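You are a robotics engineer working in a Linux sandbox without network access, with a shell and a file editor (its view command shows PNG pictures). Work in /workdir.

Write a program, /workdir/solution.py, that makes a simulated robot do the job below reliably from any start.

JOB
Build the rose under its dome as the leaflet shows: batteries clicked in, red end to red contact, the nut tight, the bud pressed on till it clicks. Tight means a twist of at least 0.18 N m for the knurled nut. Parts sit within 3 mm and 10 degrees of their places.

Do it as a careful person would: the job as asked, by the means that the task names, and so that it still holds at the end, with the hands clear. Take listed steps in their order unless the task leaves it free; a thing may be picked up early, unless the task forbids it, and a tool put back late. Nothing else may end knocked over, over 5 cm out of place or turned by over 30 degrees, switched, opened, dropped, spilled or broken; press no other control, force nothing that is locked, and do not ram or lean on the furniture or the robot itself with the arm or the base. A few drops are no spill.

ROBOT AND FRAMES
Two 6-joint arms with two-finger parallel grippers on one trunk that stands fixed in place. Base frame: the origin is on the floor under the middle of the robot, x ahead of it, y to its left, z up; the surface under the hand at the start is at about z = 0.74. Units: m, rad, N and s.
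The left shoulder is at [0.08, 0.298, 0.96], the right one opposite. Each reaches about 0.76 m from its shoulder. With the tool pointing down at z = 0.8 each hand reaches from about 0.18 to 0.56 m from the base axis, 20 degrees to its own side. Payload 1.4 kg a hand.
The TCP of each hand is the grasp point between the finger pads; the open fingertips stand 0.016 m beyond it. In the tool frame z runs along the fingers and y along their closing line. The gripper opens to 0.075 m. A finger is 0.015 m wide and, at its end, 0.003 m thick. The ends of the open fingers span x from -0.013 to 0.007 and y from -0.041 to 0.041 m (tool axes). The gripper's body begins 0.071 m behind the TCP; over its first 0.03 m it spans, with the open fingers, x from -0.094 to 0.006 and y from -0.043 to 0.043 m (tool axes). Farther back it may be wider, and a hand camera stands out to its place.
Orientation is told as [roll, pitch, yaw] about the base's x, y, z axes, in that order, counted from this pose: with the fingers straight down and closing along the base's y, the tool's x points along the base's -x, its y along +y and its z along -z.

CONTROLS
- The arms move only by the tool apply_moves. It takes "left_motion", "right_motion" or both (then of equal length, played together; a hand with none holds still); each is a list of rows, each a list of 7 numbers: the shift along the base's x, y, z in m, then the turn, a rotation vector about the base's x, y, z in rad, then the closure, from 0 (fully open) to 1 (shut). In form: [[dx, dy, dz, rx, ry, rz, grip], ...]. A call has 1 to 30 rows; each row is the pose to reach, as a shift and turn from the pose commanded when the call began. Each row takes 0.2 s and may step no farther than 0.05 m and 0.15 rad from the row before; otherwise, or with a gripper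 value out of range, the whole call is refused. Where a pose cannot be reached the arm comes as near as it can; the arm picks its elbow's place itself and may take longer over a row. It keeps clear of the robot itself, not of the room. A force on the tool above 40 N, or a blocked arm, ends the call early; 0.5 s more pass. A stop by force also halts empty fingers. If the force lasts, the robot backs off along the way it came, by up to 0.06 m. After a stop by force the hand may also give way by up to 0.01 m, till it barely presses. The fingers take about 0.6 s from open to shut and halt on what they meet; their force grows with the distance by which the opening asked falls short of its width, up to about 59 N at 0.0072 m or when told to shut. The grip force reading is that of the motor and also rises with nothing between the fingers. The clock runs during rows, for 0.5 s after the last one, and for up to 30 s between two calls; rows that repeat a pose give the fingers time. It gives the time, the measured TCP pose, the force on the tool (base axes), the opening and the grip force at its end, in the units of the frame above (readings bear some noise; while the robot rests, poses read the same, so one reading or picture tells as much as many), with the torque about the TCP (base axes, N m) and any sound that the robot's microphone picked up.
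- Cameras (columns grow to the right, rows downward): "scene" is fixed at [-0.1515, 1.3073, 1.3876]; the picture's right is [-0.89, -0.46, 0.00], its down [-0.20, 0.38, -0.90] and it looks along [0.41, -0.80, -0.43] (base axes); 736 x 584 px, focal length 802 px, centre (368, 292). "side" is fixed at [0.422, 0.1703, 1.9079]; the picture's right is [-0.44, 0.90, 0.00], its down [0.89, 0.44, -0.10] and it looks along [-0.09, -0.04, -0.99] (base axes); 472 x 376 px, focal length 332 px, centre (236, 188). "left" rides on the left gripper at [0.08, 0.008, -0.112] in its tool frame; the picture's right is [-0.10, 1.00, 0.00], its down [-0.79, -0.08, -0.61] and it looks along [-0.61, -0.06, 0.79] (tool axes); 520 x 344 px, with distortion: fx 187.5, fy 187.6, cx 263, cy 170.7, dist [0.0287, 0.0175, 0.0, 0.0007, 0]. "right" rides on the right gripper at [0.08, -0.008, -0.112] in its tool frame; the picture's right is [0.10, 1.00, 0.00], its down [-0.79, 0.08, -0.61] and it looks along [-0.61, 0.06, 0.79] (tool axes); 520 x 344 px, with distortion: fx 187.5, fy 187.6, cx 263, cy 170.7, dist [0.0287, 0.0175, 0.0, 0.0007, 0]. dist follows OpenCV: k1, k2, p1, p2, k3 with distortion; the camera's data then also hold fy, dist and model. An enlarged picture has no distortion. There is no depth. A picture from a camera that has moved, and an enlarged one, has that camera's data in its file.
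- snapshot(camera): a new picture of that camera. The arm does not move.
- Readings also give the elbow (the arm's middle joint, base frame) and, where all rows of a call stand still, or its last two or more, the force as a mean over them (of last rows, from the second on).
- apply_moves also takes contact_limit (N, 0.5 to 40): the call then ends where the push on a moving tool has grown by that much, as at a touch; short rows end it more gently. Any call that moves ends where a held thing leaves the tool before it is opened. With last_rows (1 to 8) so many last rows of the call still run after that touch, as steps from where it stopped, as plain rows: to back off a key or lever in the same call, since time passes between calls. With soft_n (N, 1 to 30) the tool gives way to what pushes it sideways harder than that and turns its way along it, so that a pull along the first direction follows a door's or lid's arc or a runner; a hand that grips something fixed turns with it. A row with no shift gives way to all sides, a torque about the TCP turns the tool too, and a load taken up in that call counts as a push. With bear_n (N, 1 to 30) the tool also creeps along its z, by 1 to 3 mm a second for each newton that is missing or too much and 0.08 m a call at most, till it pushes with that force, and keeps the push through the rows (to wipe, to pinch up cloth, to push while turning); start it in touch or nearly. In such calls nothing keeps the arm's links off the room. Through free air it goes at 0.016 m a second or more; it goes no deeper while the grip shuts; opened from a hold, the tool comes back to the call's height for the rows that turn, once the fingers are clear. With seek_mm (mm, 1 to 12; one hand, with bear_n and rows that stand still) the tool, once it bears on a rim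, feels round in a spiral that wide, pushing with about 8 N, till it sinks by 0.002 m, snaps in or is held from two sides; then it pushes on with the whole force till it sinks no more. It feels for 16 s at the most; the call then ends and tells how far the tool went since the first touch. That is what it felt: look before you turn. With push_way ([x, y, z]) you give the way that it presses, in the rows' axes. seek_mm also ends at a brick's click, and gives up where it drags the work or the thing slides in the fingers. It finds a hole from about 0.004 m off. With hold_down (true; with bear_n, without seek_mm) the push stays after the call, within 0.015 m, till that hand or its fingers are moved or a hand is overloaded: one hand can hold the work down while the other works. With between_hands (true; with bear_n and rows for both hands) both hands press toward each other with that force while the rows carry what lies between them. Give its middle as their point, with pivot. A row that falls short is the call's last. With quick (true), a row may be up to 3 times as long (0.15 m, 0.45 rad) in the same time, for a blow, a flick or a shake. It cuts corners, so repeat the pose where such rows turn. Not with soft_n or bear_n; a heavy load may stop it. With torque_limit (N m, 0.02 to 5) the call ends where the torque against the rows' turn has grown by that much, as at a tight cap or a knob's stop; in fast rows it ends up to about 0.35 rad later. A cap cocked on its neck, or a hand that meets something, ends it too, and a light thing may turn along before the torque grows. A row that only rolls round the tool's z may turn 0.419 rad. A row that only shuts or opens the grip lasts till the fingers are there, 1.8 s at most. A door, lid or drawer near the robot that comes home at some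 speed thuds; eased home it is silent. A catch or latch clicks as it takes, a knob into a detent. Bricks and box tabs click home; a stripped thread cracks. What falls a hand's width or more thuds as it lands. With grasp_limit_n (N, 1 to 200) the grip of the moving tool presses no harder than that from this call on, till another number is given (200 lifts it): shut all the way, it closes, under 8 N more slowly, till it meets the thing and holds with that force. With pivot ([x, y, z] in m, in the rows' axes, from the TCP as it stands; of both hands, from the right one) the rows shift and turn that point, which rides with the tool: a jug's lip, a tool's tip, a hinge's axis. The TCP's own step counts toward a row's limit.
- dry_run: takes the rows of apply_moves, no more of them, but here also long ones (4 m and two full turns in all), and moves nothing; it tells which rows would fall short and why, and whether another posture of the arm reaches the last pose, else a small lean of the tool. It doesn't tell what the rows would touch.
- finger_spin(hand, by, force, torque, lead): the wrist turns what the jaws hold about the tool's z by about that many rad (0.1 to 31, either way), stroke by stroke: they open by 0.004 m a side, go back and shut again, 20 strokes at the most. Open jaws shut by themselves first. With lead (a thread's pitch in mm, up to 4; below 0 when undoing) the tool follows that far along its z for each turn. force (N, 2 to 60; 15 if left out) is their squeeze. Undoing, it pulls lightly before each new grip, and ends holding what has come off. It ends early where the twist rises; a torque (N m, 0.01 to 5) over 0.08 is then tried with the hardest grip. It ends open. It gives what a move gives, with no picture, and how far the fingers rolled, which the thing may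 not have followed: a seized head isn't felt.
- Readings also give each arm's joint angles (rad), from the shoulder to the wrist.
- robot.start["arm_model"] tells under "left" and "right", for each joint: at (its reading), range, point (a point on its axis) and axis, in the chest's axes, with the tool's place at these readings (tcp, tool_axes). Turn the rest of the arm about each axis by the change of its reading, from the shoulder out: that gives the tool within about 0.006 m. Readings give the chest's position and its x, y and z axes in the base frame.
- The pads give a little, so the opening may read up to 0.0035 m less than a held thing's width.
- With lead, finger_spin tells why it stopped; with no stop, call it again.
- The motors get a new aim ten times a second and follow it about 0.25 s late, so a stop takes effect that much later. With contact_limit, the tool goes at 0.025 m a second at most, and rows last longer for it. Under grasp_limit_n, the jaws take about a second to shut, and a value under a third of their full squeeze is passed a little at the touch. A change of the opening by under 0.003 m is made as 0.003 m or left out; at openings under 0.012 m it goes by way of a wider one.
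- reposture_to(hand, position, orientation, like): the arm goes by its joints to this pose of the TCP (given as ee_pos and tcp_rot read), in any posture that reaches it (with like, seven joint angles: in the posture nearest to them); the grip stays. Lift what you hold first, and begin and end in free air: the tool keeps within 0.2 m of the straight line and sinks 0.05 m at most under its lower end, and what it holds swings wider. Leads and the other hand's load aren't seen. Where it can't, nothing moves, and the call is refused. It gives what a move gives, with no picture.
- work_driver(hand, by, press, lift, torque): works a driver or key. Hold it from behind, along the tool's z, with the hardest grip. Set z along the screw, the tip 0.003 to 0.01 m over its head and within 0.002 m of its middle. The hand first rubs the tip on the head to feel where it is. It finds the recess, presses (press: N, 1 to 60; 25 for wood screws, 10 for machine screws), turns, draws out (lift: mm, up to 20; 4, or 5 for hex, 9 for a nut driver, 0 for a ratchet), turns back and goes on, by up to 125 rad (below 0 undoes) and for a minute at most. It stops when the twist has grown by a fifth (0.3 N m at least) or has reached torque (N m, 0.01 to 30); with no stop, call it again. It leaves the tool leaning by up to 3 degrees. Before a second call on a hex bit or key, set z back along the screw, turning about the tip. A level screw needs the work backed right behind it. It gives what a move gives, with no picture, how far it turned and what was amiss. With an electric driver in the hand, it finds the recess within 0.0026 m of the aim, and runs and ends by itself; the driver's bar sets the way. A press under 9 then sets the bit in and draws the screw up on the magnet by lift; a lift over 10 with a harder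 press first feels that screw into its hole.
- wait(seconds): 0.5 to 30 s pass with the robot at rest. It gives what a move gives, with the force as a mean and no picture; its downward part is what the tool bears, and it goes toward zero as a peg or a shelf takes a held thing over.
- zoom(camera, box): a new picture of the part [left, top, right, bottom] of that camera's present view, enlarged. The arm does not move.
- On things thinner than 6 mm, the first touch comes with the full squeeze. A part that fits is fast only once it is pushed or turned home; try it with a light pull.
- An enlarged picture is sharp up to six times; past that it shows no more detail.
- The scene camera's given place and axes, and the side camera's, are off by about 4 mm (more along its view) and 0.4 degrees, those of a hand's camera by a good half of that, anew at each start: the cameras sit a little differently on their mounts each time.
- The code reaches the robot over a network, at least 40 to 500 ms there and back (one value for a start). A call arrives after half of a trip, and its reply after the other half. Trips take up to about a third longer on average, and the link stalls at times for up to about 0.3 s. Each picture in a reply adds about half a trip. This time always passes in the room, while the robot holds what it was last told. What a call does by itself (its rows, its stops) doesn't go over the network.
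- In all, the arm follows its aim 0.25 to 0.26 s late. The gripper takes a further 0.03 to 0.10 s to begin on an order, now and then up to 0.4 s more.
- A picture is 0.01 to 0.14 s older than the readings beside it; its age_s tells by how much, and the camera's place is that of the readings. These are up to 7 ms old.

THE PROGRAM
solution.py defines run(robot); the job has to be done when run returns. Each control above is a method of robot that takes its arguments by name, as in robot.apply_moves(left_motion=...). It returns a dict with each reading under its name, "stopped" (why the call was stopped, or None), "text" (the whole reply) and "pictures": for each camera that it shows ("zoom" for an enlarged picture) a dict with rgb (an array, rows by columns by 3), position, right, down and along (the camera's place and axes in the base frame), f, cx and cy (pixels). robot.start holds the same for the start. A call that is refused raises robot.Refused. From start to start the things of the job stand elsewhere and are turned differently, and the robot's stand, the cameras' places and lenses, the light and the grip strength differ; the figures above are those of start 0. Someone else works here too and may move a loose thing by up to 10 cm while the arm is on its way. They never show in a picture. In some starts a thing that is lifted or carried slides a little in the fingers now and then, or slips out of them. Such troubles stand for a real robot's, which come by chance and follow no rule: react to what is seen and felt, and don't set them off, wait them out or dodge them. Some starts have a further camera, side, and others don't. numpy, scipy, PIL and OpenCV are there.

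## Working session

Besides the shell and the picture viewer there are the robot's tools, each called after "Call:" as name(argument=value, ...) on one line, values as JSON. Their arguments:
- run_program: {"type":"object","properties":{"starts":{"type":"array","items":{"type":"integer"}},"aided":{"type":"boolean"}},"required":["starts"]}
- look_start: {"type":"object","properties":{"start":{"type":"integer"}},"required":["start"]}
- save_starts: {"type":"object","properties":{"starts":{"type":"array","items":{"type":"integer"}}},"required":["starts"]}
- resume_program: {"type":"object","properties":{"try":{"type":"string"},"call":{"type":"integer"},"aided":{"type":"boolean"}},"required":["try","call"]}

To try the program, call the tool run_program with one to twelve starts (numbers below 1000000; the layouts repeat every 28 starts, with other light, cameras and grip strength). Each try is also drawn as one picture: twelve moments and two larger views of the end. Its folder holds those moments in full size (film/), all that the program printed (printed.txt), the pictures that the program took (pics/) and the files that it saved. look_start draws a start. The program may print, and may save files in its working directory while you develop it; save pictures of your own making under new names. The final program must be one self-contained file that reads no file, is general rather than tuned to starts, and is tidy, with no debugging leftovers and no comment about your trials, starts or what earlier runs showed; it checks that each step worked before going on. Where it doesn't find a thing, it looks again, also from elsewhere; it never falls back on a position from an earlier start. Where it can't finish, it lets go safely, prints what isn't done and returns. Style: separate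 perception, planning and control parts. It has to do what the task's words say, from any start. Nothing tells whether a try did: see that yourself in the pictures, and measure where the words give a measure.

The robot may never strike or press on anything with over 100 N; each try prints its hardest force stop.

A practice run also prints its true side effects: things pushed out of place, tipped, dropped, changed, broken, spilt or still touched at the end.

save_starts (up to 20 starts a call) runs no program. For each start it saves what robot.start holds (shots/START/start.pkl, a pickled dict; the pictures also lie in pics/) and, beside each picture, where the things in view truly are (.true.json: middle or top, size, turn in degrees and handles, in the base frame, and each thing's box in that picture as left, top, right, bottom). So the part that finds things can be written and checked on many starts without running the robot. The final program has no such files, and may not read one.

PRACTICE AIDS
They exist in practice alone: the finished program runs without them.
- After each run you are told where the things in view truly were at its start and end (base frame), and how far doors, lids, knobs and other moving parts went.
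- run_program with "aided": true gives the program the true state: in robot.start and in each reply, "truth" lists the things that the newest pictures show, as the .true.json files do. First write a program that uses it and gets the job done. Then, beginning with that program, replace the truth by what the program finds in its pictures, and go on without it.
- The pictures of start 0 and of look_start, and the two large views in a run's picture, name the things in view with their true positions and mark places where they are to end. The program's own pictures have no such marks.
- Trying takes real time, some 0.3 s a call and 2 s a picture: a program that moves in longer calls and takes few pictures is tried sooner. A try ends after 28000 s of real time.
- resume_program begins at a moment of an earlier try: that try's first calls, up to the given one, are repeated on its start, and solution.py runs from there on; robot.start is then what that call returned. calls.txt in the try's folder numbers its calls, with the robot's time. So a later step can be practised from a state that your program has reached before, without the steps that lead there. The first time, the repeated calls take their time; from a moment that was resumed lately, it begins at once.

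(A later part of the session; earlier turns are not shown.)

```bash
cd /workdir && cat src/geometry.py src/kinematics.py src/armmodel.py src/views.py
```

```text
import numpy as np
from scipy.spatial.transform import Rotation

# ----------------------------------------------------------------------------
# Geometry: poses are 4x4 matrices, lengths are metres, angles radians.
# ----------------------------------------------------------------------------
MM = 1e-3
DEG = np.pi / 180
X_AXIS, Y_AXIS, UP = np.eye(3)


def unit(v):
    v = np.asarray(v, float)
    return v / np.maximum(np.linalg.norm(v, axis=-1, keepdims=True), 1e-12)


def skew(v):
    return np.array([[0, -v[2], v[1]], [v[2], 0, -v[0]], [-v[1], v[0], 0.0]])


def rotation(vector):
    """Rotation matrix of a rotation vector."""
    angle = np.linalg.norm(vector)
    if angle < 1e-12:
        return np.eye(3)
    k = skew(np.asarray(vector) / angle)
    return np.eye(3) + np.sin(angle) * k + (1 - np.cos(angle)) * k @ k


def rotation_vector(matrix):
    return Rotation.from_matrix(matrix).as_rotvec()


def pose(position=(0, 0, 0), matrix=None):
    result = np.eye(4)
    result[:3, 3] = position
    if matrix is not None:
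        result[:3, :3] = matrix
    return result


def turn(axis, angle):
    return pose(matrix=rotation(np.asarray(axis, float) * angle))


def inverse(transform):
    back = transform[:3, :3].T
    return pose(-back @ transform[:3, 3], back)


def apply(transform, points):
    return np.asarray(points) @ transform[:3, :3].T + transform[:3, 3]


def shifted(transform, offset):
    """The pose moved by an offset given in its parent frame."""
    return pose(transform[:3, 3] + offset, transform[:3, :3])


def nudged(transform, twist):
    """The pose shifted by twist[:3] and turned about its own origin by twist[3:]."""
    return pose(transform[:3, 3] + twist[:3], rotation(twist[3:]) @ transform[:3, :3])


def difference(goal, start):
    """The twist for which nudged(start, twist) is goal."""
    return np.r_[goal[:3, 3] - start[:3, 3], rotation_vector(goal[:3, :3] @ start[:3, :3].T)]


def wrap(angle, period=2 * np.pi):
    return (angle + period / 2) % period - period / 2


def frame(z, y):
    """Rotation matrix with this z axis and its y axis as near to y as may be."""
    z = unit(z)
    x = unit(np.cross(y, z))
    return np.column_stack([x, np.cross(z, x), z])


def adjoint(transform):
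    """Matrix that takes a twist in the pose's own axes to its parent frame."""
    result = np.kron(np.eye(2), transform[:3, :3])
    result[:3, 3:] = skew(transform[:3, 3]) @ transform[:3, :3]
    return result


def spread(shift, angle):
    """Covariance of a pose from its doubt along and about each axis."""
    return np.diag(np.r_[np.ones(3) * shift, np.ones(3) * angle] ** 2)
import numpy as np
from scipy.spatial.transform import Rotation
from geometry import *

# ----------------------------------------------------------------------------
# Kinematics of the two arms.
# ----------------------------------------------------------------------------
HANDS = ("left", "right")
TOOL_DOWN = np.diag([-1.0, 1.0, -1.0])
SHOULDER_HEIGHT = 0.96
UPPER_ARM, FOREARM = 0.264, np.hypot(0.245, 0.06)
FOREARM_BEND = np.arctan2(0.06, 0.245)
WRIST_LINK = 0.074
WRIST_IN_TOOL = np.array([-0.044, 0.0, -0.1663])
JOINT_LOW = np.array([-2.583, -1.536, 0.035, -1.536, 0.035, -2.059])
JOINT_HIGH = np.array([3.019, 2.059, 3.054, 1.536, 3.107, 2.059])
JOINT_HOME = np.array([0, 0, 0.5, 0.5, 0.5, 0]) * np.pi


class Chain:
    """Forward and closed-form inverse kinematics of one arm."""

    def __init__(self, hand):
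        self.side = side = 1.0 if hand == "left" else -1.0
        self.foot = np.array([0.06, 0.3 * side, SHOULDER_HEIGHT])
        self.points = self.foot + np.array([[0, 0, 0], [0.02, 0, 0], [0.02, 0, 0.264], [0.265, 0, 0.324],
                                            [0.265, 0, 0.25], [0.265, 0, 0.2147]])
        self.axes = np.array([[0, 0, -side], [0, 1, 0], [0, 1, 0], [0, 1, 0], [side, 0, 0], [0, 0, side]], float)
        self.tool = pose(self.foot + [0.221, 0, 0.0837], TOOL_DOWN)

    def links(self, joints):
        """Joint points, joint axes and the tool pose."""
        carried = np.eye(4)
        points, axes = np.empty((6, 3)), np.empty((6, 3))
        for i in range(6):
            points[i], axes[i] = apply(carried, self.points[i]), carried[:3, :3] @ self.axes[i]
            spin = rotation(self.axes[i] * (joints[i] - JOINT_HOME[i]))
            carried = carried @ pose(self.points[i] - spin @ self.points[i], spin)
        return points, axes, carried @ self.tool

    def forward(self, joints):
        return self.links(joints)[2]

    def jacobian(self, joints, point=None):
        points, axes, tool = self.links(joints)
        point = tool[:3, 3] if point is None else point
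        return np.vstack([np.cross(axes, point - points).T, axes.T])

    def solve(self, tools):
        """Joint angles for one tool pose or a stack of them; NaN where out of reach."""
        tools = np.asarray(tools)
        x, z = tools[..., :3, 0], tools[..., :3, 2]
        wrist = tools[..., :3, 3] + tools[..., :3, :3] @ WRIST_IN_TOOL - self.foot
        heading = np.arctan2(wrist[..., 1], wrist[..., 0])
        zero = np.zeros_like(heading)
        ahead = np.stack([np.cos(heading), np.sin(heading), zero], -1)
        across = np.stack([-np.sin(heading), np.cos(heading), zero], -1)
        pitch = np.arctan2(-z[..., 2], (z * ahead).sum(-1))
        pitch = wrap(pitch - np.pi / 2) + np.pi / 2
        swing = np.arcsin(np.clip((z * across).sum(-1), -1, 1))
        top = np.sin(pitch)[..., None] * ahead + np.cos(pitch)[..., None] * UP
        roll = np.arctan2((np.cross(top, -x) * -z).sum(-1), (top * -x).sum(-1))
        out = np.hypot(wrist[..., 0], wrist[..., 1]) - 0.02 - WRIST_LINK * np.cos(pitch)
        high = wrist[..., 2] + WRIST_LINK * np.sin(pitch)
        with np.errstate(invalid="ignore"):
            elbow = np.arccos((out ** 2 + high ** 2 - UPPER_ARM ** 2 - FOREARM ** 2) / (2 * UPPER_ARM * FOREARM))
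        lean = np.arctan2(out, high) - np.arctan2(FOREARM * np.sin(elbow), UPPER_ARM + FOREARM * np.cos(elbow))
        elbow = elbow + FOREARM_BEND
        return np.stack([-self.side * heading, lean, elbow, pitch + np.pi / 2 - lean - elbow,
                         np.pi / 2 + self.side * swing, self.side * roll], -1)

    @staticmethod
    def slack(joints):
        """How far the joints stand from their nearest end; negative beyond it."""
        room = np.minimum(joints - JOINT_LOW, JOINT_HIGH - joints)
        room[..., 2] = np.minimum(room[..., 2], joints[..., 2] - FOREARM_BEND - 0.2)
        return np.nan_to_num(room.min(-1), nan=-1.0)


CHAINS = {hand: Chain(hand) for hand in HANDS}


def read_tool(reply, hand):
    matrix = Rotation.from_euler("xyz", reply[hand + "_tcp_rot"]).as_matrix() @ TOOL_DOWN
    return pose(reply[hand + "_ee_pos"], matrix)


def read_joints(reply, hand):
    return np.delete(np.array(reply[hand + "_joint angles"], float), 2)
import numpy as np
from geometry import *
from kinematics import *

# ----------------------------------------------------------------------------
# Where an arm truly is, given what its motors read.
# ----------------------------------------------------------------------------
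JOINT_STIFFNESS = np.array([80.0, 80.0, 80.0, 10.0, 10.0, 10.0])
LINK_MASSES = np.array([1.47, 0.98, 0.47, 0.40, 0.70])
JOINT_SCATTER = np.array([1.1, 0.6, 0.6, 0.6, 0.8, 0.8]) * 1e-3


def camera_mount(side):
    axes = np.array([[-0.0973 * side, 0.9953, 0.0], [-0.7873, -0.077 * side, -0.6117]])
    return pose([0.0796, 0.0079 * side, -0.1115], frame(np.cross(*axes), axes[1]))


class ArmModel:
    """An arm with its errors: camera seat, joint zeros, flex, play and the seat of its foot."""

    SEAT, ZERO, FLEX, PLAY, LAG, FOOT = (slice(6 * i, 6 * i + 6) for i in range(6))
    USUAL = np.r_[np.zeros(12), [0, 0.8, 1.0, 5.0, 8.0, 0], [0, 0, 0, 1.5, 1.5, 0],
                  [-300, -60, -50, -50, -100, -130], np.zeros(6)] * 1e-3
    DOUBT = np.r_[[2.5, 2.5, 4, 4, 4, 4], [20, 20, 20, 35, 30, 30], [0.01, 0.4, 0.6, 2, 4, 0.01],
                  [0.01, 0.01, 0.01, 1.5, 1.5, 0.01], [100, 40, 30, 30, 60, 60], [15, 15, 15, 15, 15, 0.01]] * 1e-3

    def __init__(self, hand):
        self.hand = hand
        self.chain = CHAINS[hand]
        self.mount = camera_mount(self.chain.side)
        self.values = self.USUAL.copy()
        self.covariance = np.diag(self.DOUBT ** 2)

    @property
    def foot(self):
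        shift = self.values[self.FOOT]
        return pose(self.chain.foot + shift[:3], rotation(shift[3:])) @ pose(-self.chain.foot)

    @property
    def camera_in_tool(self):
        seat = self.values[self.SEAT]
        return self.mount @ pose(seat[:3], rotation(seat[3:]))

    def weight_torques(self, joints):
        points, axes, tool = self.chain.links(joints)
        centres = np.vstack([(points[1:5] + points[2:6]) / 2, apply(tool, [-0.044, 0, -0.09])])
        arms = centres[None] - points[:, None]
        carried = np.arange(6)[:, None] <= np.arange(1, 6)[None]
        moments = np.cross(arms, -9.81 * UP) * (LINK_MASSES * carried)[..., None]
        return (moments.sum(1) * axes).sum(1)

    def terms(self, joints, lag):
        """Matrix that turns the zero, flex, play and lag values into joint errors."""
        torque = self.weight_torques(joints)
        lag = np.clip(lag, [-0.007, -0.06, -0.06, -0.06, -0.02, -0.02], [0.007, 0.06, 0.06, 0.06, 0.02, 0.02])
        return np.hstack([np.eye(6), np.diag(torque), np.diag(np.tanh(torque / 0.03)), np.diag(lag)])

    def joint_errors(self, joints, lag):
        return self.terms(joints, lag) @ self.values[self.ZERO.start:self.LAG.stop]

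    def tool(self, joints, lag):
        """True tool pose at these readings; lag is the command less the reading."""
        return self.foot @ self.chain.forward(joints + self.joint_errors(joints, lag))

    def solve(self, tools):
        """Readings that give these true tool poses, flex left aside."""
        return self.chain.solve(inverse(self.foot) @ tools) - self.values[self.ZERO]

    def readings_for(self, tool, lag=np.zeros(6)):
        """Readings that give exactly this true tool pose."""
        joints = self.chain.solve(inverse(self.foot) @ tool)
        return joints - self.joint_errors(joints - self.values[self.ZERO], lag)

    def camera(self, joints, lag):
        """True camera pose, and how it changes with the model's values and with the joints."""
        terms = self.terms(joints, lag)
        true = joints + terms @ self.values[self.ZERO.start:self.LAG.stop]
        placed = self.chain.forward(true) @ self.camera_in_tool
        by_joints = self.chain.jacobian(true, placed[:3, 3])
        by_foot = np.eye(6)
        by_foot[:3, 3:] = -skew(placed[:3, 3] - self.chain.foot)
        by_seat = np.kron(np.eye(2), placed[:3, :3])
        return self.foot @ placed, np.hstack([by_seat, by_joints @ terms, by_foot]), by_joints
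from functools import cached_property
import cv2
import numpy as np
from geometry import *
from kinematics import *

# ----------------------------------------------------------------------------
# Pictures and their colours.
# ----------------------------------------------------------------------------


def given_pose(picture):
    return pose(picture["position"], frame(picture["along"], picture["down"]))


class View:
    """A picture without distortion, with the pose of its camera and that pose's covariance."""

    def __init__(self, camera, picture):
        self.camera = camera
        self.rgb = np.ascontiguousarray(picture["rgb"])
        self.focal = float(picture["f"])
        self.centre = np.array([picture["cx"], picture["cy"]]) - 0.5
        self.size = np.array(self.rgb.shape[1::-1])
        if picture.get("dist") is not None:
            flat = np.array([[self.focal, 0, self.centre[0]], [0, self.focal, self.centre[1]], [0, 0, 1]])
            lens = flat.copy()
            lens[1, 1] = picture.get("fy", self.focal)
            maps = cv2.initUndistortRectifyMap(lens, np.array(picture["dist"], float), None, flat,
                                               tuple(map(int, self.size)), cv2.CV_32FC1)
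            self.rgb = cv2.remap(self.rgb, *maps, cv2.INTER_CUBIC, borderMode=cv2.BORDER_REPLICATE)
        self.given = self.pose = given_pose(picture)
        self.covariance = np.diag([4 * MM] * 3 + [0.4 * DEG] * 3) ** 2
        self.joints = self.lag = None
        self.hands = []

    def project(self, points):
        """Pixels and depths of points."""
        local = (points - self.pose[:3, 3]) @ self.pose[:3, :3]
        depth = local[..., 2]
        return local[..., :2] * (self.focal / np.maximum(depth, 0.01))[..., None] + self.centre, depth

    def rays(self, pixels):
        flat = (np.asarray(pixels, float) - self.centre) / self.focal
        return unit(np.concatenate([flat, np.ones_like(flat[..., :1])], -1) @ self.pose[:3, :3].T)

    def inside(self, pixels, margin=0):
        return ((pixels >= margin) & (pixels <= self.size - 1 - margin)).all(-1)

    def pixel_slopes(self, points):
        """How the pixels of points change with the points: (..., 2, 3)."""
        local = (points - self.pose[:3, 3]) @ self.pose[:3, :3]
        depth = np.maximum(local[..., 2:], 0.01)
        axes = self.pose[:3, :3].T
        return (axes[:2] - (local[..., :2] / depth)[..., None] * axes[2]) * (self.focal / depth)[..., None]
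```

```bash
cd /workdir && cat src/calibration.py src/meshes.py src/colours.py
```

```text
import itertools
import cv2
import numpy as np
from geometry import *
from kinematics import *
from armmodel import *
from views import *

# ----------------------------------------------------------------------------
# Calibration: the arms' errors and the fixed cameras' places, from pictures of the bench.
# ----------------------------------------------------------------------------


def triangulate(origins, rays):
    """The point nearest to these rays, and how widely they cross."""
    across = np.eye(3) - rays[:, :, None] * rays[:, None, :]
    total = across.sum(0)
    point = np.linalg.solve(total + 1e-9 * np.eye(3), (across @ origins[:, :, None]).sum(0)[:, 0])
    return point, np.linalg.eigvalsh(total)[0] / len(rays)


class Calibration:
    """Bundle adjustment over picture features, with the cameras tied to the arm models."""

    def __init__(self):
        self.arms = {hand: ArmModel(hand) for hand in HANDS}
        self.fixed = {}
        self.views, self.features, self.links = [], [], []
        self.points = np.zeros((0, 3))
        self.sift = cv2.SIFT_create(nfeatures=900, contrastThreshold=0.02, enable_precise_upscale=True)

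    def place(self, view):
        """Gives the view its true pose as far as it is known."""
        if view.camera in HANDS:
            arm = self.arms[view.camera]
            view.pose, _, by_joints = arm.camera(view.joints, view.lag)
            view.covariance = (by_joints * JOINT_SCATTER ** 2) @ by_joints.T + np.diag([0.1 * MM] * 3 + [3e-4] * 3) ** 2
        elif view.camera in self.fixed:
            view.pose = nudged(view.given, self.fixed[view.camera])
            view.covariance = np.diag([0.7 * MM] * 3 + [5e-4] * 3) ** 2

    def add(self, view, mask=None):
        keys, words = self.sift.detectAndCompute(cv2.cvtColor(view.rgb, cv2.COLOR_RGB2GRAY), mask)
        if len(keys) < 15:
            return
        pixels, sizes = np.array([key.pt for key in keys]), np.array([key.size for key in keys])
        self.views.append(view)
        self.features.append((pixels, sizes, np.sqrt(words / words.sum(1, keepdims=True))))
        last = len(self.views) - 1
        for other in range(last):
            if view.camera in HANDS or view.camera != self.views[other].camera:
                self.links += [((other, i), (last, j)) for i, j in self._match(other, last)]

    def _match(self, a, b):
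        (pixels_a, _, words_a), (pixels_b, _, words_b) = self.features[a], self.features[b]
        likeness = words_a @ words_b.T
        rows = np.arange(len(likeness))
        best, mutual = likeness.argmax(1), likeness.argmax(0)
        first = likeness[rows, best]
        likeness[rows, best] = 0
        sure = (1 - first < 0.64 * (1 - likeness.max(1))) & (mutual[best] == rows)
        view_a, view_b = self.views[a], self.views[b]
        line = unit(view_b.pose[:3, 3] - view_a.pose[:3, 3])
        skewness = (np.cross(view_a.rays(pixels_a), line) * view_b.rays(pixels_b[best])).sum(1)
        rows = rows[sure & (abs(skewness) < 0.2)]
        if len(rows) < 12:
            return []
        slack = 1.2 * np.sqrt(max(view_a.focal, view_b.focal) / min(view_a.focal, view_b.focal))
        _, kept = cv2.findFundamentalMat(pixels_a[rows], pixels_b[best[rows]], cv2.FM_RANSAC, slack, 0.99, 300)
        if kept is None or kept.sum() < 12:
            return []
        return [(i, best[i]) for i in rows[kept.ravel() > 0]]

    def _tracks(self):
        parent = {}

        def root(key):
            while parent.setdefault(key, key) != key:
                parent[key] = key = parent[parent[key]]
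            return key

        for a, b in self.links:
            parent[root(a)] = root(b)
        groups = {}
        for key in list(parent):
            groups.setdefault(root(key), []).append(key)
        return [group for group in groups.values() if 3 <= len(group) == len({index for index, _ in group})]

    def _sightings(self):
        """Points, and for each sighting: view, point, pixel and weight."""
        points, rows = [], []
        for track in self._tracks():
            origins = np.array([self.views[v].pose[:3, 3] for v, _ in track])
            rays = np.array([self.views[v].rays(self.features[v][0][i]) for v, i in track])
            point, crossing = triangulate(origins, rays)
            if crossing > 0.004 and ((point - origins) * rays).sum(1).min() > 0.05:
                rows += [(v, len(points), *self.features[v][0][i], 1 / max(1, self.features[v][1][i] / 4))
                         for v, i in track]
                points.append(point)
        rows = np.array(rows).reshape(-1, 5)
        return np.array(points), rows[:, 0].astype(int), rows[:, 1].astype(int), rows[:, 2:4], rows[:, 4]

    def _cameras(self, values, blocks):
        """Puts the views where these values say; gives their poses' slopes by the values."""
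        slopes = np.zeros((len(self.views), 6, len(values)))
        for hand in HANDS:
            self.arms[hand].values = values[blocks[hand]].copy()
        for index, view in enumerate(self.views):
            if view.camera in HANDS:
                scatter = values[blocks[index]]
                view.pose, by_values, by_joints = self.arms[view.camera].camera(view.joints + scatter, view.lag)
                slopes[index, :, blocks[view.camera]], slopes[index, :, blocks[index]] = by_values, by_joints
            else:
                self.fixed[view.camera] = values[blocks[view.camera]].copy()
                view.pose = nudged(view.given, self.fixed[view.camera])
                slopes[index, :, blocks[view.camera]] = np.eye(6)
        return slopes.reshape(-1, len(values))

    def adjust(self, scales):
        """Solves with an ever narrower robust loss; gives the number of good sightings for each hand."""
        points, seen_in, seen_point, pixels, trust = self._sightings()
        if len(points) < 30:
            return dict.fromkeys(HANDS, 0)
        unknowns = {hand: (arm.values, arm.USUAL, arm.DOUBT) for hand, arm in self.arms.items()}
        for index, view in enumerate(self.views):
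            if view.camera in HANDS:
                unknowns[index] = (np.zeros(6), np.zeros(6), JOINT_SCATTER)
            else:
                unknowns[view.camera] = (self.fixed.get(view.camera, np.zeros(6)), np.zeros(6),
                                         np.array([4 * MM] * 3 + [0.35 * DEG] * 3))
        values, usual, doubt = (np.concatenate(column) for column in zip(*unknowns.values()))
        ends = itertools.accumulate(len(entry[0]) for entry in unknowns.values())
        blocks = {key: slice(end - len(entry[0]), end) for (key, entry), end in zip(unknowns.items(), ends)}
        count = len(self.views)
        for scale in scales:
            slopes = self._cameras(values, blocks)
            misses, by_point, by_camera = np.zeros((len(pixels), 2)), np.zeros((len(pixels), 2, 3)), np.zeros((len(pixels), 2, 6))
            for index, view in enumerate(self.views):
                mine = seen_in == index
                there = points[seen_point[mine]]
                misses[mine], by_point[mine] = view.project(there)[0] - pixels[mine], view.pixel_slopes(there)
                by_camera[mine, :, 3:] = np.cross(by_point[mine], (there - view.pose[:3, 3])[:, None])
            by_camera[..., :3] = -by_point
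            sizes = np.linalg.norm(misses, axis=1) * trust
            weights = trust / np.hypot(1, sizes / scale) / max(scale / 2, 0.25)
            misses *= weights[:, None]
            by_point *= weights[:, None, None]
            by_camera *= weights[:, None, None]
            point_t, camera_t = by_point.transpose(0, 2, 1), by_camera.transpose(0, 2, 1)
            point_info, point_pull = np.tile(10 * np.eye(3), (len(points), 1, 1)), np.zeros((len(points), 3, 1))
            camera_info, camera_pull = np.zeros((count, 6, 6)), np.zeros((count, 6, 1))
            mixed = np.zeros((count, len(points), 6, 3))
            np.add.at(point_info, seen_point, point_t @ by_point)
            np.add.at(point_pull, seen_point, point_t @ misses[..., None])
            np.add.at(camera_info, seen_in, camera_t @ by_camera)
            np.add.at(camera_pull, seen_in, camera_t @ misses[..., None])
            mixed[seen_in, seen_point] = camera_t @ by_point
            point_spread = np.linalg.inv(point_info)
            gain = (mixed @ point_spread).transpose(0, 2, 1, 3).reshape(6 * count, -1)
            mixed = mixed.transpose(0, 2, 1, 3).reshape(6 * count, -1)
            reduced = -gain @ mixed.T
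            for index in range(count):
                reduced[6 * index:6 * index + 6, 6 * index:6 * index + 6] += camera_info[index]
            information = slopes.T @ reduced @ slopes + np.diag(doubt ** -2)
            pull = slopes.T @ (camera_pull.ravel() - gain @ point_pull.ravel()) + (values - usual) / doubt ** 2
            step = -np.linalg.solve(information, pull)
            values = values + step
            points = points - (point_spread @ (point_pull + (mixed.T @ slopes @ step).reshape(-1, 3, 1)))[..., 0]
        self._cameras(values, blocks)
        spread = np.linalg.inv(information)
        for hand, arm in self.arms.items():
            arm.covariance = spread[blocks[hand], blocks[hand]]
        good = sizes < 1
        self.points = points[np.bincount(seen_point[good], minlength=len(points)) >= 3]
        cameras = np.array([view.camera for view in self.views])
        return {hand: int((cameras[seen_in[good]] == hand).sum()) for hand in HANDS}

    def solve(self):
        self.adjust([20, 20, 10, 10, 5, 3, 2, 1.5])
        return self.adjust([3, 2, 1, 1, 0.6, 0.5, 0.5, 0.5, 0.5])
from functools import cached_property
import numpy as np
from geometry import *

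# ----------------------------------------------------------------------------
# Triangle meshes. The builders take millimetres.
# ----------------------------------------------------------------------------
RED, GREEN, PINK, BRASS, DARK, BROWN, WOOD, WHITE, GLASS, TABLE = range(10)
UNKNOWN = -1


class Solid:
    """A skin over a stack of rings, with one colour or one for each band."""

    def __init__(self, rings, colour, closed=False):
        rings = np.asarray(rings, float) * MM
        count, around = rings.shape[:2]
        index = np.arange(count * around).reshape(count, around)
        lower, upper = (index, np.roll(index, -1, 0)) if closed else (index[:-1], index[1:])
        quads = np.stack([lower, np.roll(lower, -1, 1), np.roll(upper, -1, 1), upper], -1).reshape(-1, 4)
        self.points = rings.reshape(-1, 3)
        self.faces = quads[:, [0, 1, 2, 0, 2, 3]].reshape(-1, 3)
        self.colours = np.repeat(np.broadcast_to(colour, len(lower)), 2 * around)
        if np.linalg.det((self.points - self.points.mean(0))[self.faces]).sum() < 0:
            self.faces = self.faces[:, ::-1]

    def at(self, transform):
        self.points = apply(transform, self.points)
        return self


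def lathe(profile, colour, around=32, closed=False, square=()):
    """A turned solid from (radius, height) pairs; the rings listed in square are squares of that half width."""
    angles = np.arange(around) * 2 * np.pi / around
    circle = np.stack([np.cos(angles), np.sin(angles)], 1)
    rings = []
    for index, (radius, height) in enumerate(profile):
        scale = 1 / abs(circle).max(1, keepdims=True) if index in square else 1 + (np.pi / around) ** 2 / 3
        rings.append(np.column_stack([circle * scale * max(radius, 1e-3), np.full(around, height)]))
    return Solid(rings, colour, closed)


def capped(rings, colour):
    rings = np.asarray(rings, float)
    ends = [ring.mean(0) + (ring - ring.mean(0)) * 1e-3 for ring in rings[[0, -1]]]
    return Solid([ends[0], *rings, ends[1]], colour)


def block(low, high, colour):
    outline = [(low[0], low[1]), (high[0], low[1]), (high[0], high[1]), (low[0], high[1])]
    return capped([[(x, y, z) for x, y in outline] for z in (low[2], high[2])], colour)


def sheet(grid, thickness, colour):
    """A thin wall about a grid of points."""
    half = unit(np.cross(np.gradient(grid, axis=0), np.gradient(grid, axis=1))) * thickness / 2
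    share = np.r_[1e-3, np.ones(len(grid)), 1e-3][:, None, None]
    rows = np.r_[0, np.arange(len(grid)), -1]
    return Solid(np.hstack([grid[rows] + half[rows] * share, (grid[rows] - half[rows] * share)[:, ::-1]]), colour)


class Mesh:
    """Solids joined into one body, with the edges that can show in a picture."""

    def __init__(self, *solids):
        starts = np.cumsum([0] + [len(solid.points) for solid in solids])
        self.points = np.vstack([solid.points for solid in solids])
        self.faces = np.vstack([solid.faces + start for solid, start in zip(solids, starts)])
        self.colours = np.concatenate([solid.colours for solid in solids])
        corners = self.points[self.faces]
        normals = np.cross(corners[:, 1] - corners[:, 0], corners[:, 2] - corners[:, 0])
        self.areas = np.linalg.norm(normals, axis=1) / 2
        self.normals = normals / np.maximum(2 * self.areas, 1e-30)[:, None]
        self.offsets = (self.normals * corners[:, 0]).sum(1)
        self.middle = (self.points.min(0) + self.points.max(0)) / 2
        self.radius = np.linalg.norm(self.points - self.middle, axis=1).max()
        pairs = np.stack([self.faces, np.roll(self.faces, -1, 1)], -1).reshape(-1, 2)
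        keys = pairs.min(1) * len(self.points) + pairs.max(1)
        order = np.argsort(keys, kind="stable")
        twins = np.flatnonzero(np.diff(keys[order]) == 0)
        self.edges, self.sides = pairs[order[twins]], np.stack([order[twins], order[twins + 1]], 1) // 3
        first, second = self.normals[self.sides.T]
        along = unit(self.points[self.edges[:, 1]] - self.points[self.edges[:, 0]])
        self.convex = (np.cross(first, second) * along).sum(1) > 0
        self.marked = ((first * second).sum(1) < 0.77) | (np.ptp(self.colours[self.sides], axis=1) > 0)

    def outline(self, eye):
        """Edges seen from the eye, each with a seen face on its left; those faces; which edges are silhouettes."""
        left, right = (self.normals @ eye > self.offsets)[self.sides.T]
        chosen = np.flatnonzero(((left != right) & self.convex) | (left & right & self.marked))
        flip = ~left[chosen]
        return (np.where(flip[:, None], self.edges[chosen, ::-1], self.edges[chosen]),
                self.sides[chosen, flip.astype(int)], (left != right)[chosen])

    def scatter(self, gap):
        """Points about this far apart on the surface, and the faces that they lie on."""
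        count = int(self.areas.sum() / gap ** 2 * 6) + 50
        faces = np.searchsorted(np.cumsum(self.areas), (np.arange(count) + 0.5) / count * self.areas.sum())
        u, v = np.sqrt(np.arange(count) * 0.7548777 % 1), np.arange(count) * 0.5698403 % 1
        points = (self.points[self.faces[faces]] * np.stack([1 - u, u * (1 - v), u * v], 1)[..., None]).sum(1)
        points, faces = np.vstack([self.points[self.faces[:, 0]], points]), np.r_[np.arange(len(self.faces)), faces]
        kept = np.unique(np.floor(points / gap).astype(int), axis=0, return_index=True)[1]
        return points[kept], faces[kept]
import cv2
import numpy as np
from meshes import *

# ----------------------------------------------------------------------------
# Colours, told by log(R/G) and log(B/G) against the table's, and by brightness.
# ----------------------------------------------------------------------------
# colour, middle, spread
SHADES = [
    (RED, (1.45, 0.22, -0.55), (0.40, 0.28, 0.5)),
    (GREEN, (-0.42, -0.42, -0.85), (0.20, 0.28, 0.5)),
    (PINK, (0.65, 0.27, 0.1), (0.15, 0.12, 0.35)),
    (BRASS, (0.45, -1.25, -0.5), (0.22, 0.45, 0.7)),
    (DARK, (0.08, 0.17, -1.15), (0.12, 0.17, 0.45)),
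    (BROWN, (0.48, -0.08, -1.0), (0.18, 0.18, 0.5)),
    (WOOD, (0.47, -0.45, 0.1), (0.10, 0.15, 0.35)),
    (WHITE, (0.13, 0.1, 0.4), (0.07, 0.10, 0.3)),
    (TABLE, (0.0, 0.0, 0.1), (0.06, 0.08, 0.35)),
]


def shades(rgb):
    logs = np.log(rgb.astype(np.float32) + 4)
    return np.stack([logs[..., 0] - logs[..., 1], logs[..., 2] - logs[..., 1],
                     np.log((rgb.sum(-1, dtype=np.float32) + 12) / 384)], -1)


def colour_shares(rgb, tint):
    """For each pixel, the chance of each colour."""
    seen = shades(rgb) - np.float32([*tint, 0])
    chances = np.zeros(rgb.shape[:-1] + (TABLE + 1,), np.float32)
    for colour, middle, width in SHADES:
        off = (seen - np.float32(middle)) / np.float32(width)
        chances[..., colour] += (1 + np.einsum("...i,...i", off, off) / 10) ** -6.5 / np.float32(np.prod(width))
    return chances / chances.sum(-1, keepdims=True)
```

```bash
cd /workdir && cat src/fitting.py dev/basic.py dev/calib_log.py dev/mfit.py
```

```text
import cv2
import numpy as np
from geometry import *
from meshes import *
from colours import *

# ----------------------------------------------------------------------------
# Fitting the poses of meshes to the edges in pictures.
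# ----------------------------------------------------------------------------


class Link:
    """A pose that a fit may change, with what was believed of it before (in its own axes)."""

    def __init__(self, transform, covariance):
        self.pose = self.expected = transform
        self.covariance = self.posterior = covariance

    @classmethod
    def upright(cls, transform, covariance):
        """A link whose covariance is given in the parent's axes."""
        back = np.kron(np.eye(2), transform[:3, :3].T)
        return cls(transform, back @ covariance @ back.T)


def chained(links):
    result = np.eye(4)
    for link in links:
        result = result @ link.pose
    return result


def first_hits(placed, rays):
    """Inverse depth and colour of what these rays meet; placed holds (mesh, pose in the camera's frame)."""
    low, high = rays[:, :2].min(0), rays[:, :2].max(0)
    corners, colours = [np.zeros((0, 3, 3))], [np.zeros(0, int)]
    for mesh, transform in placed:
        points = apply(transform, mesh.points)
        flat = points[:, :2] / np.maximum(points[:, 2:], 1e-4)
        beyond = np.packbits(np.hstack([flat < low, flat > high, points[:, 2:] < 0.01]), axis=1)[:, 0]
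        shown = (np.bitwise_and.reduce(beyond[mesh.faces], 1) == 0) & (mesh.colours != GLASS)
        shown &= (mesh.normals @ inverse(transform)[:3, 3] > mesh.offsets + 1e-7) & (mesh.areas > 2e-8)
        corners.append(points[mesh.faces[shown]])
        colours.append(mesh.colours[shown])
    corners, colours = np.concatenate(corners), np.concatenate(colours)
    if not len(corners):
        return np.zeros(len(rays)), np.full(len(rays), UNKNOWN)
    sides = np.cross(corners[:, [1, 2, 0]], corners[:, [2, 0, 1]])
    sides /= (sides[:, 0] * corners[:, 0]).sum(1)[:, None, None]
    rays = rays.astype(np.float32)
    within = np.minimum.reduce([rays @ sides[:, i].T.astype(np.float32) for i in range(3)]) >= 0
    nearness = (rays @ sides.sum(1).T.astype(np.float32)) * within
    best = nearness.argmax(1)
    nearest = nearness[np.arange(len(rays)), best]
    return nearest, np.where(nearest > 0, colours[best], UNKNOWN)


class Outline:
    """Points on the edges that a mesh shows in a view, and the picture's edges found across them."""

    STEPS = np.arange(-15, 16)

    def __init__(self, view, mesh, links, others=(), most=260):
        self.view, self.mesh, self.links = view, mesh, links
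        placed = self.placement()
        edges, faces, silhouette = mesh.outline(inverse(placed)[:3, 3])
        ends = apply(placed, mesh.points)[edges]
        flat = view.pixels(ends)
        lengths = np.linalg.norm(flat[:, 1] - flat[:, 0], axis=1) * (ends[..., 2].min(1) > 0.02)
        lengths = np.minimum(lengths, view.size[0]) * (flat.max(1) > 0).all(1) * (flat.min(1) < view.size).all(1)
        total = np.cumsum(np.r_[0, lengths])
        marks = np.arange(0.5, total[-1], max(3, total[-1] / (2 * most)))
        which = np.searchsorted(total, marks) - 1
        share = ((marks - total[which]) / lengths[which])[:, None]
        way = unit(flat[which, 1] - flat[which, 0])
        normals = np.stack([-way[:, 1], way[:, 0]], 1)
        local = ends[which, 0] * (1 - share) + ends[which, 1] * share
        pixels = view.pixels(local)
        kept = np.flatnonzero(view.inside(pixels, 3))
        beyond = np.zeros(0, int)
        if len(kept):
            rays = local[kept] / local[kept, 2:]
            rays[:, :2] += normals[kept] * 0.1 / view.focal
            back = inverse(view.pose)
            nearness, beyond = first_hits([(mesh, placed)] + [(other, back @ at) for other, at in others], rays)
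            seen = nearness * (local[kept, 2] - 0.5 * MM) < 1
            kept, beyond = kept[seen], beyond[seen]
        which = which[kept]
        self.edges, self.share = edges[which], share[kept]
        self.points, self.pixels, self.normals = apply(inverse(placed), local[kept]), pixels[kept], normals[kept]
        self.colours, self.beyond, self.silhouette = mesh.colours[faces[which]], beyond, silhouette[which]
        self.scale = view.focal / np.median(local[kept, 2]) if len(kept) else 1.0
        self.matched = np.zeros(len(kept))

    def placement(self):
        return inverse(self.view.pose) @ chained(self.links)

    def search(self, reach):
        """Looks for edges within this reach, in metres, of each point."""
        self.step = max(1.0, reach * self.scale / 11)
        image, level = self.view.blurred(self.step)
        spots = self.pixels[:, None] + self.normals[:, None] * (self.STEPS * self.step)[:, None]
        at = (spots / 2 ** level).astype(np.float32)
        colours = cv2.remap(image, at[..., 0], at[..., 1], cv2.INTER_LINEAR, borderMode=cv2.BORDER_REPLICATE)
        slope = np.zeros(colours.shape[:2], np.float32)
        slope[:, 1:-1] = np.linalg.norm(colours[:, 2:] - colours[:, :-2], axis=2)
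        before, here, after = slope[:, 2:-4], slope[:, 3:-3], slope[:, 4:-2]
        peak = (here > before) & (here >= after) & self.view.inside(spots[:, 3:-3], 1)
        self.offsets = (self.STEPS[3:-3] + peak * (after - before) / (4 * here - 2 * before - 2 * after + 1e-6)) * self.step
        shares = colour_shares(colours, self.view.tint)
        own = shares[np.arange(len(shares)), :, self.colours]
        inner, outer = np.maximum(own[:, :-6], own[:, 1:-5]), np.minimum(own[:, 6:], own[:, 5:-1])
        alike = (self.beyond == self.colours)[:, None]
        fitting = np.where(alike, 0.5 * inner * outer + 0.05, (0.1 + 0.9 * inner) * (1 - 0.85 * outer))
        fitting[self.colours == GLASS] = 0.5
        self.strengths = peak * here ** 2 / (here ** 2 + 14 ** 2) * fitting

    def measure(self, width):
        """Misses in pixels, their weights, and their slopes by the points in the camera's frame."""
        local = apply(self.placement(), self.points)
        moved = ((self.view.pixels(local) - self.pixels) * self.normals).sum(1)
        width = max(width * self.scale, 0.8 * self.step)
        gaps = self.offsets - moved[:, None]
        chances = self.strengths * np.exp(-0.5 * (gaps / width) ** 2)
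        total = chances.sum(1)
        self.matched = total / (total + 0.08)
        noise = max(0.5 * width, 0.6, 0.15 * MM * self.scale) * max(1.0, np.sqrt(self.matched.sum() / 25))
        slopes = np.column_stack([self.normals, -(self.normals * local[:, :2]).sum(1) / local[:, 2]])
        return ((chances * gaps).sum(1) / (total + 1e-9), self.matched / noise ** 2,
                slopes * self.view.focal / local[:, 2:])

    def rows(self, width):
        """Misses, weights, and their slopes by the twist of each link that bears on them."""
        misses, weights, slopes = self.measure(width)
        slopes = slopes @ self.placement()[:3, :3]
        by_body = np.hstack([slopes, np.cross(self.points, slopes)])
        back, columns = inverse(chained(self.links)), {}
        for sign, links in ((1, self.links), (-1, self.view.links)):
            for index, link in enumerate(links):
                columns[link] = columns.get(link, 0) + sign * by_body @ adjoint(back @ chained(links[:index + 1]))
        return misses, weights, columns


class Fit:
    """Moves the links of bodies and cameras until the bodies' outlines lie on the pictures' edges."""

    def __init__(self, sightings, scenery=lambda view: ()):
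        self.sightings, self.scenery = sightings, scenery
        self.links = list({link: None for view, _, links in sightings for link in (*view.links, *links)})
        self.blocks = {link: slice(6 * index, 6 * index + 6) for index, link in enumerate(self.links)}
        self.outlines = []

    def trace(self, reach):
        self.outlines = []
        for view, mesh, links in self.sightings:
            others = [(other, chained(chain)) for seen_in, other, chain in self.sightings
                      if seen_in is view and (other is not mesh or chain is not links)]
            outline = Outline(view, mesh, links, others + list(self.scenery(view)))
            if len(outline.points) >= 4:
                outline.search(reach)
                self.outlines.append(outline)

    def normal_equations(self, width):
        size = 6 * len(self.links)
        information, pull = np.zeros((size, size)), np.zeros(size)
        for link, block in self.blocks.items():
            information[block, block] = np.linalg.inv(link.covariance + 1e-12 * np.eye(6))
            pull[block] = -information[block, block] @ difference(inverse(link.expected) @ link.pose, np.eye(4))
        for outline in self.outlines:
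            misses, weights, columns = outline.rows(width)
            slopes = np.hstack(list(columns.values()))
            where = np.r_[tuple(self.blocks[link] for link in columns)]
            information[np.ix_(where, where)] += (slopes.T * weights) @ slopes
            pull[where] += slopes.T @ (weights * misses)
        return information, pull

    def solve(self, reaches):
        """Searches within each of these reaches in turn."""
        for reach in reaches:
            self.trace(reach)
            for width in np.array([0.6, 0.45, 0.33, 0.25]) * reach:
                information, pull = self.normal_equations(width)
                step = np.linalg.solve(information, pull)
                for link, block in self.blocks.items():
                    link.pose = link.pose @ nudged(np.eye(4), step[block])
        self.covariance = np.linalg.inv(information)
        for link, block in self.blocks.items():
            link.posterior = self.covariance[block, block]
        return self

    def agreement(self, link):
        """Share of the silhouette points of a link's body that lie on an edge, and their number."""
        matched = np.concatenate([[]] + [outline.matched[outline.beyond != outline.colours]
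                                         for outline in self.outlines if outline.links[-1] is link])
        return (matched.mean() if len(matched) else 0.0), len(matched)
"""Minimal driver for experiments."""
import sys; sys.path.insert(0,'/workdir/src')
import pickle, time
from kinematics import *
np.set_printoptions(precision=4,suppress=True,linewidth=200)
class Basic:
    def __init__(s,robot):
        s.r=robot; s.last=robot.start; s.cmd={h:read_tool(robot.start,h) for h in HANDS}; s.grip={h:0 for h in HANDS}; s.log=[]
    def sync(s,h,T):
        e=Rotation.from_matrix(T[:3,:3]@TOOL_DOWN).as_euler('xyz')
        s.last=s.r.reposture_to(hand=h,position=list(T[:3,3]),orientation=list(e)); s.cmd[h]=T
    def play(s,h,Ts,grip=None,**kw):
        if grip is not None: s.grip[h]=grip
        for i in range(0,len(Ts),30):
            part=Ts[i:i+30]
            rows=[list(map(float,difference(T,s.cmd[h])))+[s.grip[h]] for T in part]
            s.last=s.r.apply_moves(**{h+'_motion':rows},**kw); s.cmd[h]=part[-1]
            if s.last['stopped']: print('STOPPED',s.last['stopped']); break
        return s.last
    def line(s,h,T,step=0.04,hold=0,**kw):
        d=difference(T,s.cmd[h]); n=int(max(1,np.ceil(np.linalg.norm(d[:3])/step),np.ceil(np.linalg.norm(d[3:])/0.14)))
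        return s.play(h,[nudged(s.cmd[h],d*(i+1)/n) for i in range(n)]+[T]*hold,**kw)
    def joint(s,h,T,**kw):
        c=CHAINS[h]; a=c.solve(s.cmd[h]); b=c.solve(T); n=1
        while True:
            Ts=[c.forward(a+(b-a)*i/n) for i in range(n+1)]
            d=np.array([difference(Ts[i+1],Ts[i]) for i in range(n)])
            if np.linalg.norm(d[:,:3],axis=1).max()<0.045 and np.linalg.norm(d[:,3:],axis=1).max()<0.14: break
            n+=1
        return s.play(h,Ts[1:],**kw)
    def pic(s,cam,box=None,**tag):
        r=s.r.snapshot(camera=cam) if box is None else s.r.zoom(camera=cam,box=[float(b) for b in box])
        p=r['pictures'][cam if box is None else 'zoom']
        s.log.append(dict(cam=cam,box=box,pic=p,state={k:v for k,v in s.last.items() if k not in('pictures','truth','text')},cmd=dict(s.cmd),**tag))
        return p
    def save(s,name='log.pkl'): pickle.dump(s.log,open(name,'wb'))
def tool(p,heading,tilt,swing=0,roll=0):
    return pose(p,rotation(UP*heading)@rotation(Y_AXIS*-tilt)@rotation(X_AXIS*swing)@rotation(UP*roll)@TOOL_DOWN)
def project(p,X):
    d=np.asarray(X)-p['position']; z=d@p['along']
    return np.stack([p['cx']+p['f']*(d@p['right'])/z,p['cy']+p['f']*(d@p['down'])/z],-1)
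GRIP_PTS=np.array([[0,0.041,0.016],[0,-0.041,0.016],[-0.094,0.05,-0.071],[-0.094,-0.05,-0.071],[0.1,0.02,-0.112],[0.1,-0.02,-0.112],[-0.1,0,-0.2]])
MOUNT={h:pose([0.0797,0.0079*s,-0.1116],np.array([[-0.0973*s,0.9953,0],[-0.7873,-0.077*s,-0.6117],[-0.6089,-0.0595*s,0.7911]]).T) for h,s in (('left',1),('right',-1))}
def boxpts(lo,hi,st=0.012):
    g=np.stack(np.meshgrid(*[np.linspace(a,b,int((b-a)/st)+2) for a,b in zip(lo,hi)]),-1).reshape(-1,3); return g
def crude_gripper(w):
    P=[boxpts([-0.1,-0.06,-0.11],[0.01,0.06,-0.06]),boxpts([-0.08,-0.035,-0.28],[-0.01,0.035,-0.11],0.02),boxpts([0.0,-0.012,-0.125],[0.075,0.012,-0.105]),boxpts([0.065,-0.025,-0.14],[0.11,0.025,-0.095])]
    for z in np.linspace(-0.06,0.016,8):
        u=(0.016-z)/0.076
        for s in (1,-1): P.append(boxpts([-0.013-0.08*u,w/2,z],[0.007,w/2+0.003+0.03*u,z+1e-4])*[1,s,1])
    return np.vstack(P)
def crude_clear(T,G,obst):
    P=apply(T,G); low=np.full(len(P),0.772)
    for x,y,r,z in obst: low=np.where(np.hypot(P[:,0]-x,P[:,1]-y)<r+0.03,np.maximum(low,z+0.022),low)
    low=np.where((P[:,0]>0.62),np.maximum(low,0.78+(P[:,0]-0.62)*1.8),low); low=np.where(P[:,0]<0.2,np.maximum(low,0.92),low)
    return (P[:,2]>low).all()
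def crude_go(b,h,T,G,obst):
    c=CHAINS[h]
    def ok(A,B):
        a,q=c.solve(A),c.solve(B)
        return c.slack(a)>0 and c.slack(q)>0.02 and all(crude_clear(c.forward(a+(q-a)*u),G,obst) for u in np.linspace(0.05,1,20))
    A=b.cmd[h]
    if ok(A,T): b.joint(h,T); return True
    def up(A,k):
        q=c.solve(A); q[1]-=k; q[3]+=0.3*k; q[3]=min(q[3],1.45); return c.forward(q)
    for k in (0.1,0.2,0.35,0.5,0.7):
        A1,T1=up(A,k),up(T,k)
        if ok(A,A1) and ok(A1,T1) and ok(T1,T): b.joint(h,A1); b.joint(h,T1); b.joint(h,T); return True
    return False
def aim(h,X,d,az,el,v,spin):
    """tool pose whose camera sees X at distance d from azimuth/elevation, v rad above the optical axis"""
    ray=-np.array([np.cos(el)*np.cos(az),np.cos(el)*np.sin(az),np.sin(el)])
    R=frame(ray,[-np.cos(az),-np.sin(az),0.3])@rotation(UP*spin)@rotation(X_AXIS*-v)
    return pose(X-ray*d,R)@inverse(MOUNT[h])
def zoom_on(b,cam,X,size,**tag):
    if cam in HANDS:
        C=read_tool(b.last,cam)@MOUNT[cam]; y=apply(inverse(C),X); f=187.5; W,H=520,344; cx,cy=263,170.7; x=y[:2]/y[2]; r2=x@x; x=x*(1+.0287*r2+.0175*r2*r2); u,v=cx+f*x[0],cy+f*x[1]; hh=max(f*size/y[2]*(1+r2)**.5,H/6.5)
    else:
        p=b.r.start['pictures'][cam]; u,v=project(p,X); H,W=p['rgb'].shape[:2]; hh=max(p['f']*size/((X-p['position'])@p['along']),H/6.5)
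    hh=min(hh,H); ww=hh*W/H; l=np.clip(u-ww/2,0,W-ww); t=np.clip(v-hh/2,0,H-hh)
    return b.pic(cam,[l,t,l+ww,t+hh],**tag)
import sys; sys.path.insert(0,'/workdir/dev')
from basic import *
from calibration import *
def to_view(e,cal):
    v=View(e['cam'],e['pic']); h=e['cam']
    if h in HANDS:
        a=cal.arms[h]; v.joints=a.chain.solve(v.given@inverse(a.mount)); v.lag=a.chain.solve(e['cmd'][h])-read_joints(e['state'],h)
    cal.place(v); return v
def crude_mask(v):
    if v.camera not in HANDS: return None
    m=np.full(v.rgb.shape[:2],255,np.uint8); dark=(v.rgb.max(2)<85).astype(np.uint8); dark[:125]=0; dark[:,:110]=0; dark[:,430:]=0
    m[cv2.dilate(dark,np.ones((9,9)))>0]=0; m[235:,140:400]=0; return m
if __name__=='__main__':
    cal=Calibration(); t=time.time()
    l6=pickle.load(open('/workdir/runs/006_start0/log.pkl','rb')); l7=pickle.load(open('/workdir/runs/007_start0/log.pkl','rb'))
    use=[e for e in l6 if e['cam'] not in HANDS]+[e for e in l6 if e['cam'] in HANDS][::2]+[e for e in l7[:128] if e['box'] is None]
    for e in use:
        v=to_view(e,cal); e['view']=v; cal.add(v,crude_mask(v))
    print(time.time()-t,len(cal.views)); print(cal.solve(),time.time()-t)
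    for h,a in cal.arms.items(): print(np.c_[a.values.reshape(6,6),np.sqrt(np.diag(a.covariance)).reshape(6,6)].round(4)*1e3)
    print(cal.fixed)
    out=[]
    for i,e in enumerate(l7):
        v=to_view(e,cal)
        if e['cam'] in HANDS and e['box'] is not None and 'view' in l7[i-1]: v.pose=l7[i-1]['view'].pose
        v.part=e.get('part'); v.index=i; v.zoom=e['box'] is not None
        v.tools={h:cal.arms[h].tool(read_joints(e['state'],h),CHAINS[h].solve(e['cmd'][h])-read_joints(e['state'],h)) for h in HANDS}; v.widths={h:e['state'][h+'_width'] for h in HANDS}
        if e['cam'] in HANDS: v.tools[e['cam']]=v.pose@inverse(cal.arms[e['cam']].camera_in_tool)
        out.append(v)
    cal.sift=None; cal.views=cal.features=cal.links=None
    pickle.dump((cal,out),open('/workdir/tmp/views7.pkl','wb'))
"""dev: shape fitting to calibrated views"""
import sys; sys.path.insert(0,'/workdir/src'); sys.path.insert(0,'/workdir')
import pickle,time
from fitting import *
from kinematics import *
from mont import montage
np.set_printoptions(precision=3,suppress=True,linewidth=200)
class DV:
    def __init__(s,v,tint,cov=None):
        s.rgb,s.focal,s.centre,s.size,s.camera,s.tint=v.rgb,v.focal,v.centre,v.size,v.camera,tint
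        for k in ('part','index','zoom','tools','widths'): setattr(s,k,getattr(v,k,None))
        s.links=[Link.upright(v.pose,v.covariance if cov is None else cov)]; s.pyr=[cv2.GaussianBlur(s.rgb.astype(np.float32),(0,0),0.6)]
    @property
    def pose(s): return chained(s.links)
    def pixels(s,l): return l[...,:2]*(s.focal/np.maximum(l[...,2:],0.01))+s.centre
    def project(s,P): return s.pixels(apply(inverse(s.pose),P))
    def inside(s,p,m=0): return ((p>=m)&(p<=s.size-1-m)).all(-1)
    def rays(s,px):
        f=(np.asarray(px,float)-s.centre)/s.focal
        return unit(np.concatenate([f,np.ones_like(f[...,:1])],-1)@s.pose[:3,:3].T)
    def blurred(s,step):
        l=int(np.log2(step*1.2))
        while len(s.pyr)<=l: s.pyr.append(cv2.pyrDown(s.pyr[-1]))
        return s.pyr[l],l
def tint_of(vs):
    S=np.vstack([shades(cv2.GaussianBlur(v.rgb,(0,0),1.5)[::4,::4]).reshape(-1,3) for v in vs]); S=S[(S[:,2]>-0.3)&(S[:,2]<0.5)]
    H,a,b=np.histogram2d(S[:,0],S[:,1],[np.arange(-.3,.3,.01),np.arange(-.7,.2,.01)]); H=cv2.GaussianBlur(H,(0,0),1); i,j=np.unravel_index(H.argmax(),H.shape)
    return a[i]+.005,b[j]+.005
def load7():
    cal,vs=pickle.load(open('/workdir/tmp/views7.pkl','rb'))
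    tints={c:tint_of([v for v in vs if v.camera==c and v.zoom]) for c in {v.camera for v in vs}}
    return cal,[DV(v,tints[v.camera]) for v in vs]
class ShapeFit(Fit):
    """build(params)->Mesh; free: dict name->sigma(mm or deg)"""
    def __init__(s,build,params,free,sightings,scenery=lambda v:()):
        s.build,s.params,s.free,s.p0=build,dict(params),free,dict(params); s.raw=sightings
        m=build(s.params); super().__init__([(v,m,l) for v,l in sightings],scenery)
    def run(s,reaches):
        names=list(s.free)
        for reach in reaches:
            m=s.build(s.params); s.mesh=m; s.sightings=[(v,m,l) for v,l in s.raw]; s.trace(reach)
            D=np.array([(s.build({**s.params,n:s.params[n]+0.01}).points-m.points)/0.01 for n in names]).reshape(len(names),-1,3) if names else np.zeros((0,len(m.points),3))
            for o in s.outlines: o.D=D[:,o.edges[:,0]]*(1-o.share)+D[:,o.edges[:,1]]*o.share
            for width in np.array([0.6,0.45,0.33,0.25])*reach:
                H0,g0=s.normal_equations(width); n=len(g0); k=len(names)
                H=np.zeros((n+k,n+k)); H[:n,:n]=H0; g=np.r_[g0,np.zeros(k)]
                for i,nm in enumerate(names): H[n+i,n+i]=s.free[nm]**-2; g[n+i]=-(s.params[nm]-s.p0[nm])/s.free[nm]**2
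                for o in s.outlines:
                    mi,w,cols=o.rows(width); sl=o.measure(width)[2]@o.placement()[:3,:3]; Js=np.einsum('kni,ni->nk',o.D,sl)
                    J=np.hstack(list(cols.values())); wh=np.r_[tuple(s.blocks[l] for l in cols)]
                    X=(J.T*w)@Js; H[wh,n:]+=X; H[n:,wh]+=X.T; H[n:,n:]+=(Js.T*w)@Js; g[n:]+=Js.T@(w*mi)
                st=np.linalg.solve(H,g)
                for l,b in s.blocks.items(): l.pose=l.pose@nudged(np.eye(4),st[b])
                for i,nm in enumerate(names): s.params[nm]+=st[n+i]
                for o in s.outlines: o.points=o.points+np.einsum('kni,k->ni',o.D,st[n:])
        s.sig=dict(zip(names,np.sqrt(np.diag(np.linalg.inv(H)))[n:])); s.mesh=s.build(s.params); s.sightings=[(v,s.mesh,l) for v,l in s.raw]
        return s
    def report(s):
        print(', '.join(f'{n}={s.params[n]:.2f}±{s.sig[n]:.2f}' for n in s.free))
        for l in {l[-1]:0 for v,l in s.raw}: print('pose',l.pose[:3,3]*1e3,Rotation.from_matrix(l.pose[:3,:3]).as_euler('ZYX',degrees=True),'agree %.2f n %d'%s.agreement(l))
def overlay(v,items,size=500,pad=0.12,focus=None,draw=True,others=(),flip=None):
    """items: list of (mesh,links); crop around them"""
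    P=v.project(np.vstack([apply(chained(l),m.points) for m,l in items]) if focus is None else focus); lo,hi=np.maximum(P.min(0),0),np.minimum(P.max(0),v.size); c=(lo+hi)/2; h=max((hi-lo).max(),10)*(0.5+pad); k=size/2/h
    A=np.array([[k,0,size/2-k*c[0]],[0,k,size/2-k*c[1]]])
    if (v.camera in HANDS) if flip is None else flip: A=-A; A[:,2]+=size
    im=cv2.warpAffine(v.rgb[:,:,::-1].copy(),A,(size,size),flags=cv2.INTER_CUBIC); im=(255*(im/255.)**0.7).astype(np.uint8)
    if draw:
        for m,l in items:
            o=Outline(v,m,l,[(a,chained(b)) for a,b in items if b is not l or a is not m]+list(others),most=500)
            for p,sil in zip(o.pixels@A[:,:2].T+A[:,2],o.silhouette): cv2.circle(im,tuple(np.round(p*8).astype(int)),6,(255,255,0) if sil else (0,255,255),-1,cv2.LINE_AA,3)
    cv2.putText(im,str(getattr(v,'index','')),(4,20),0,.6,(255,255,255),2)
    return im
def sheet_out(ims,cols,name='a'): cv2.imwrite(f'/workdir/tmp/{name}.jpg',montage(ims,cols,None),[1,88])
def at(x,y,z,yaw=0,pitch=0,roll=0): return pose(np.array([x,y,z])*1e-3,Rotation.from_euler('ZYX',[yaw,pitch,roll],degrees=True).as_matrix())
```

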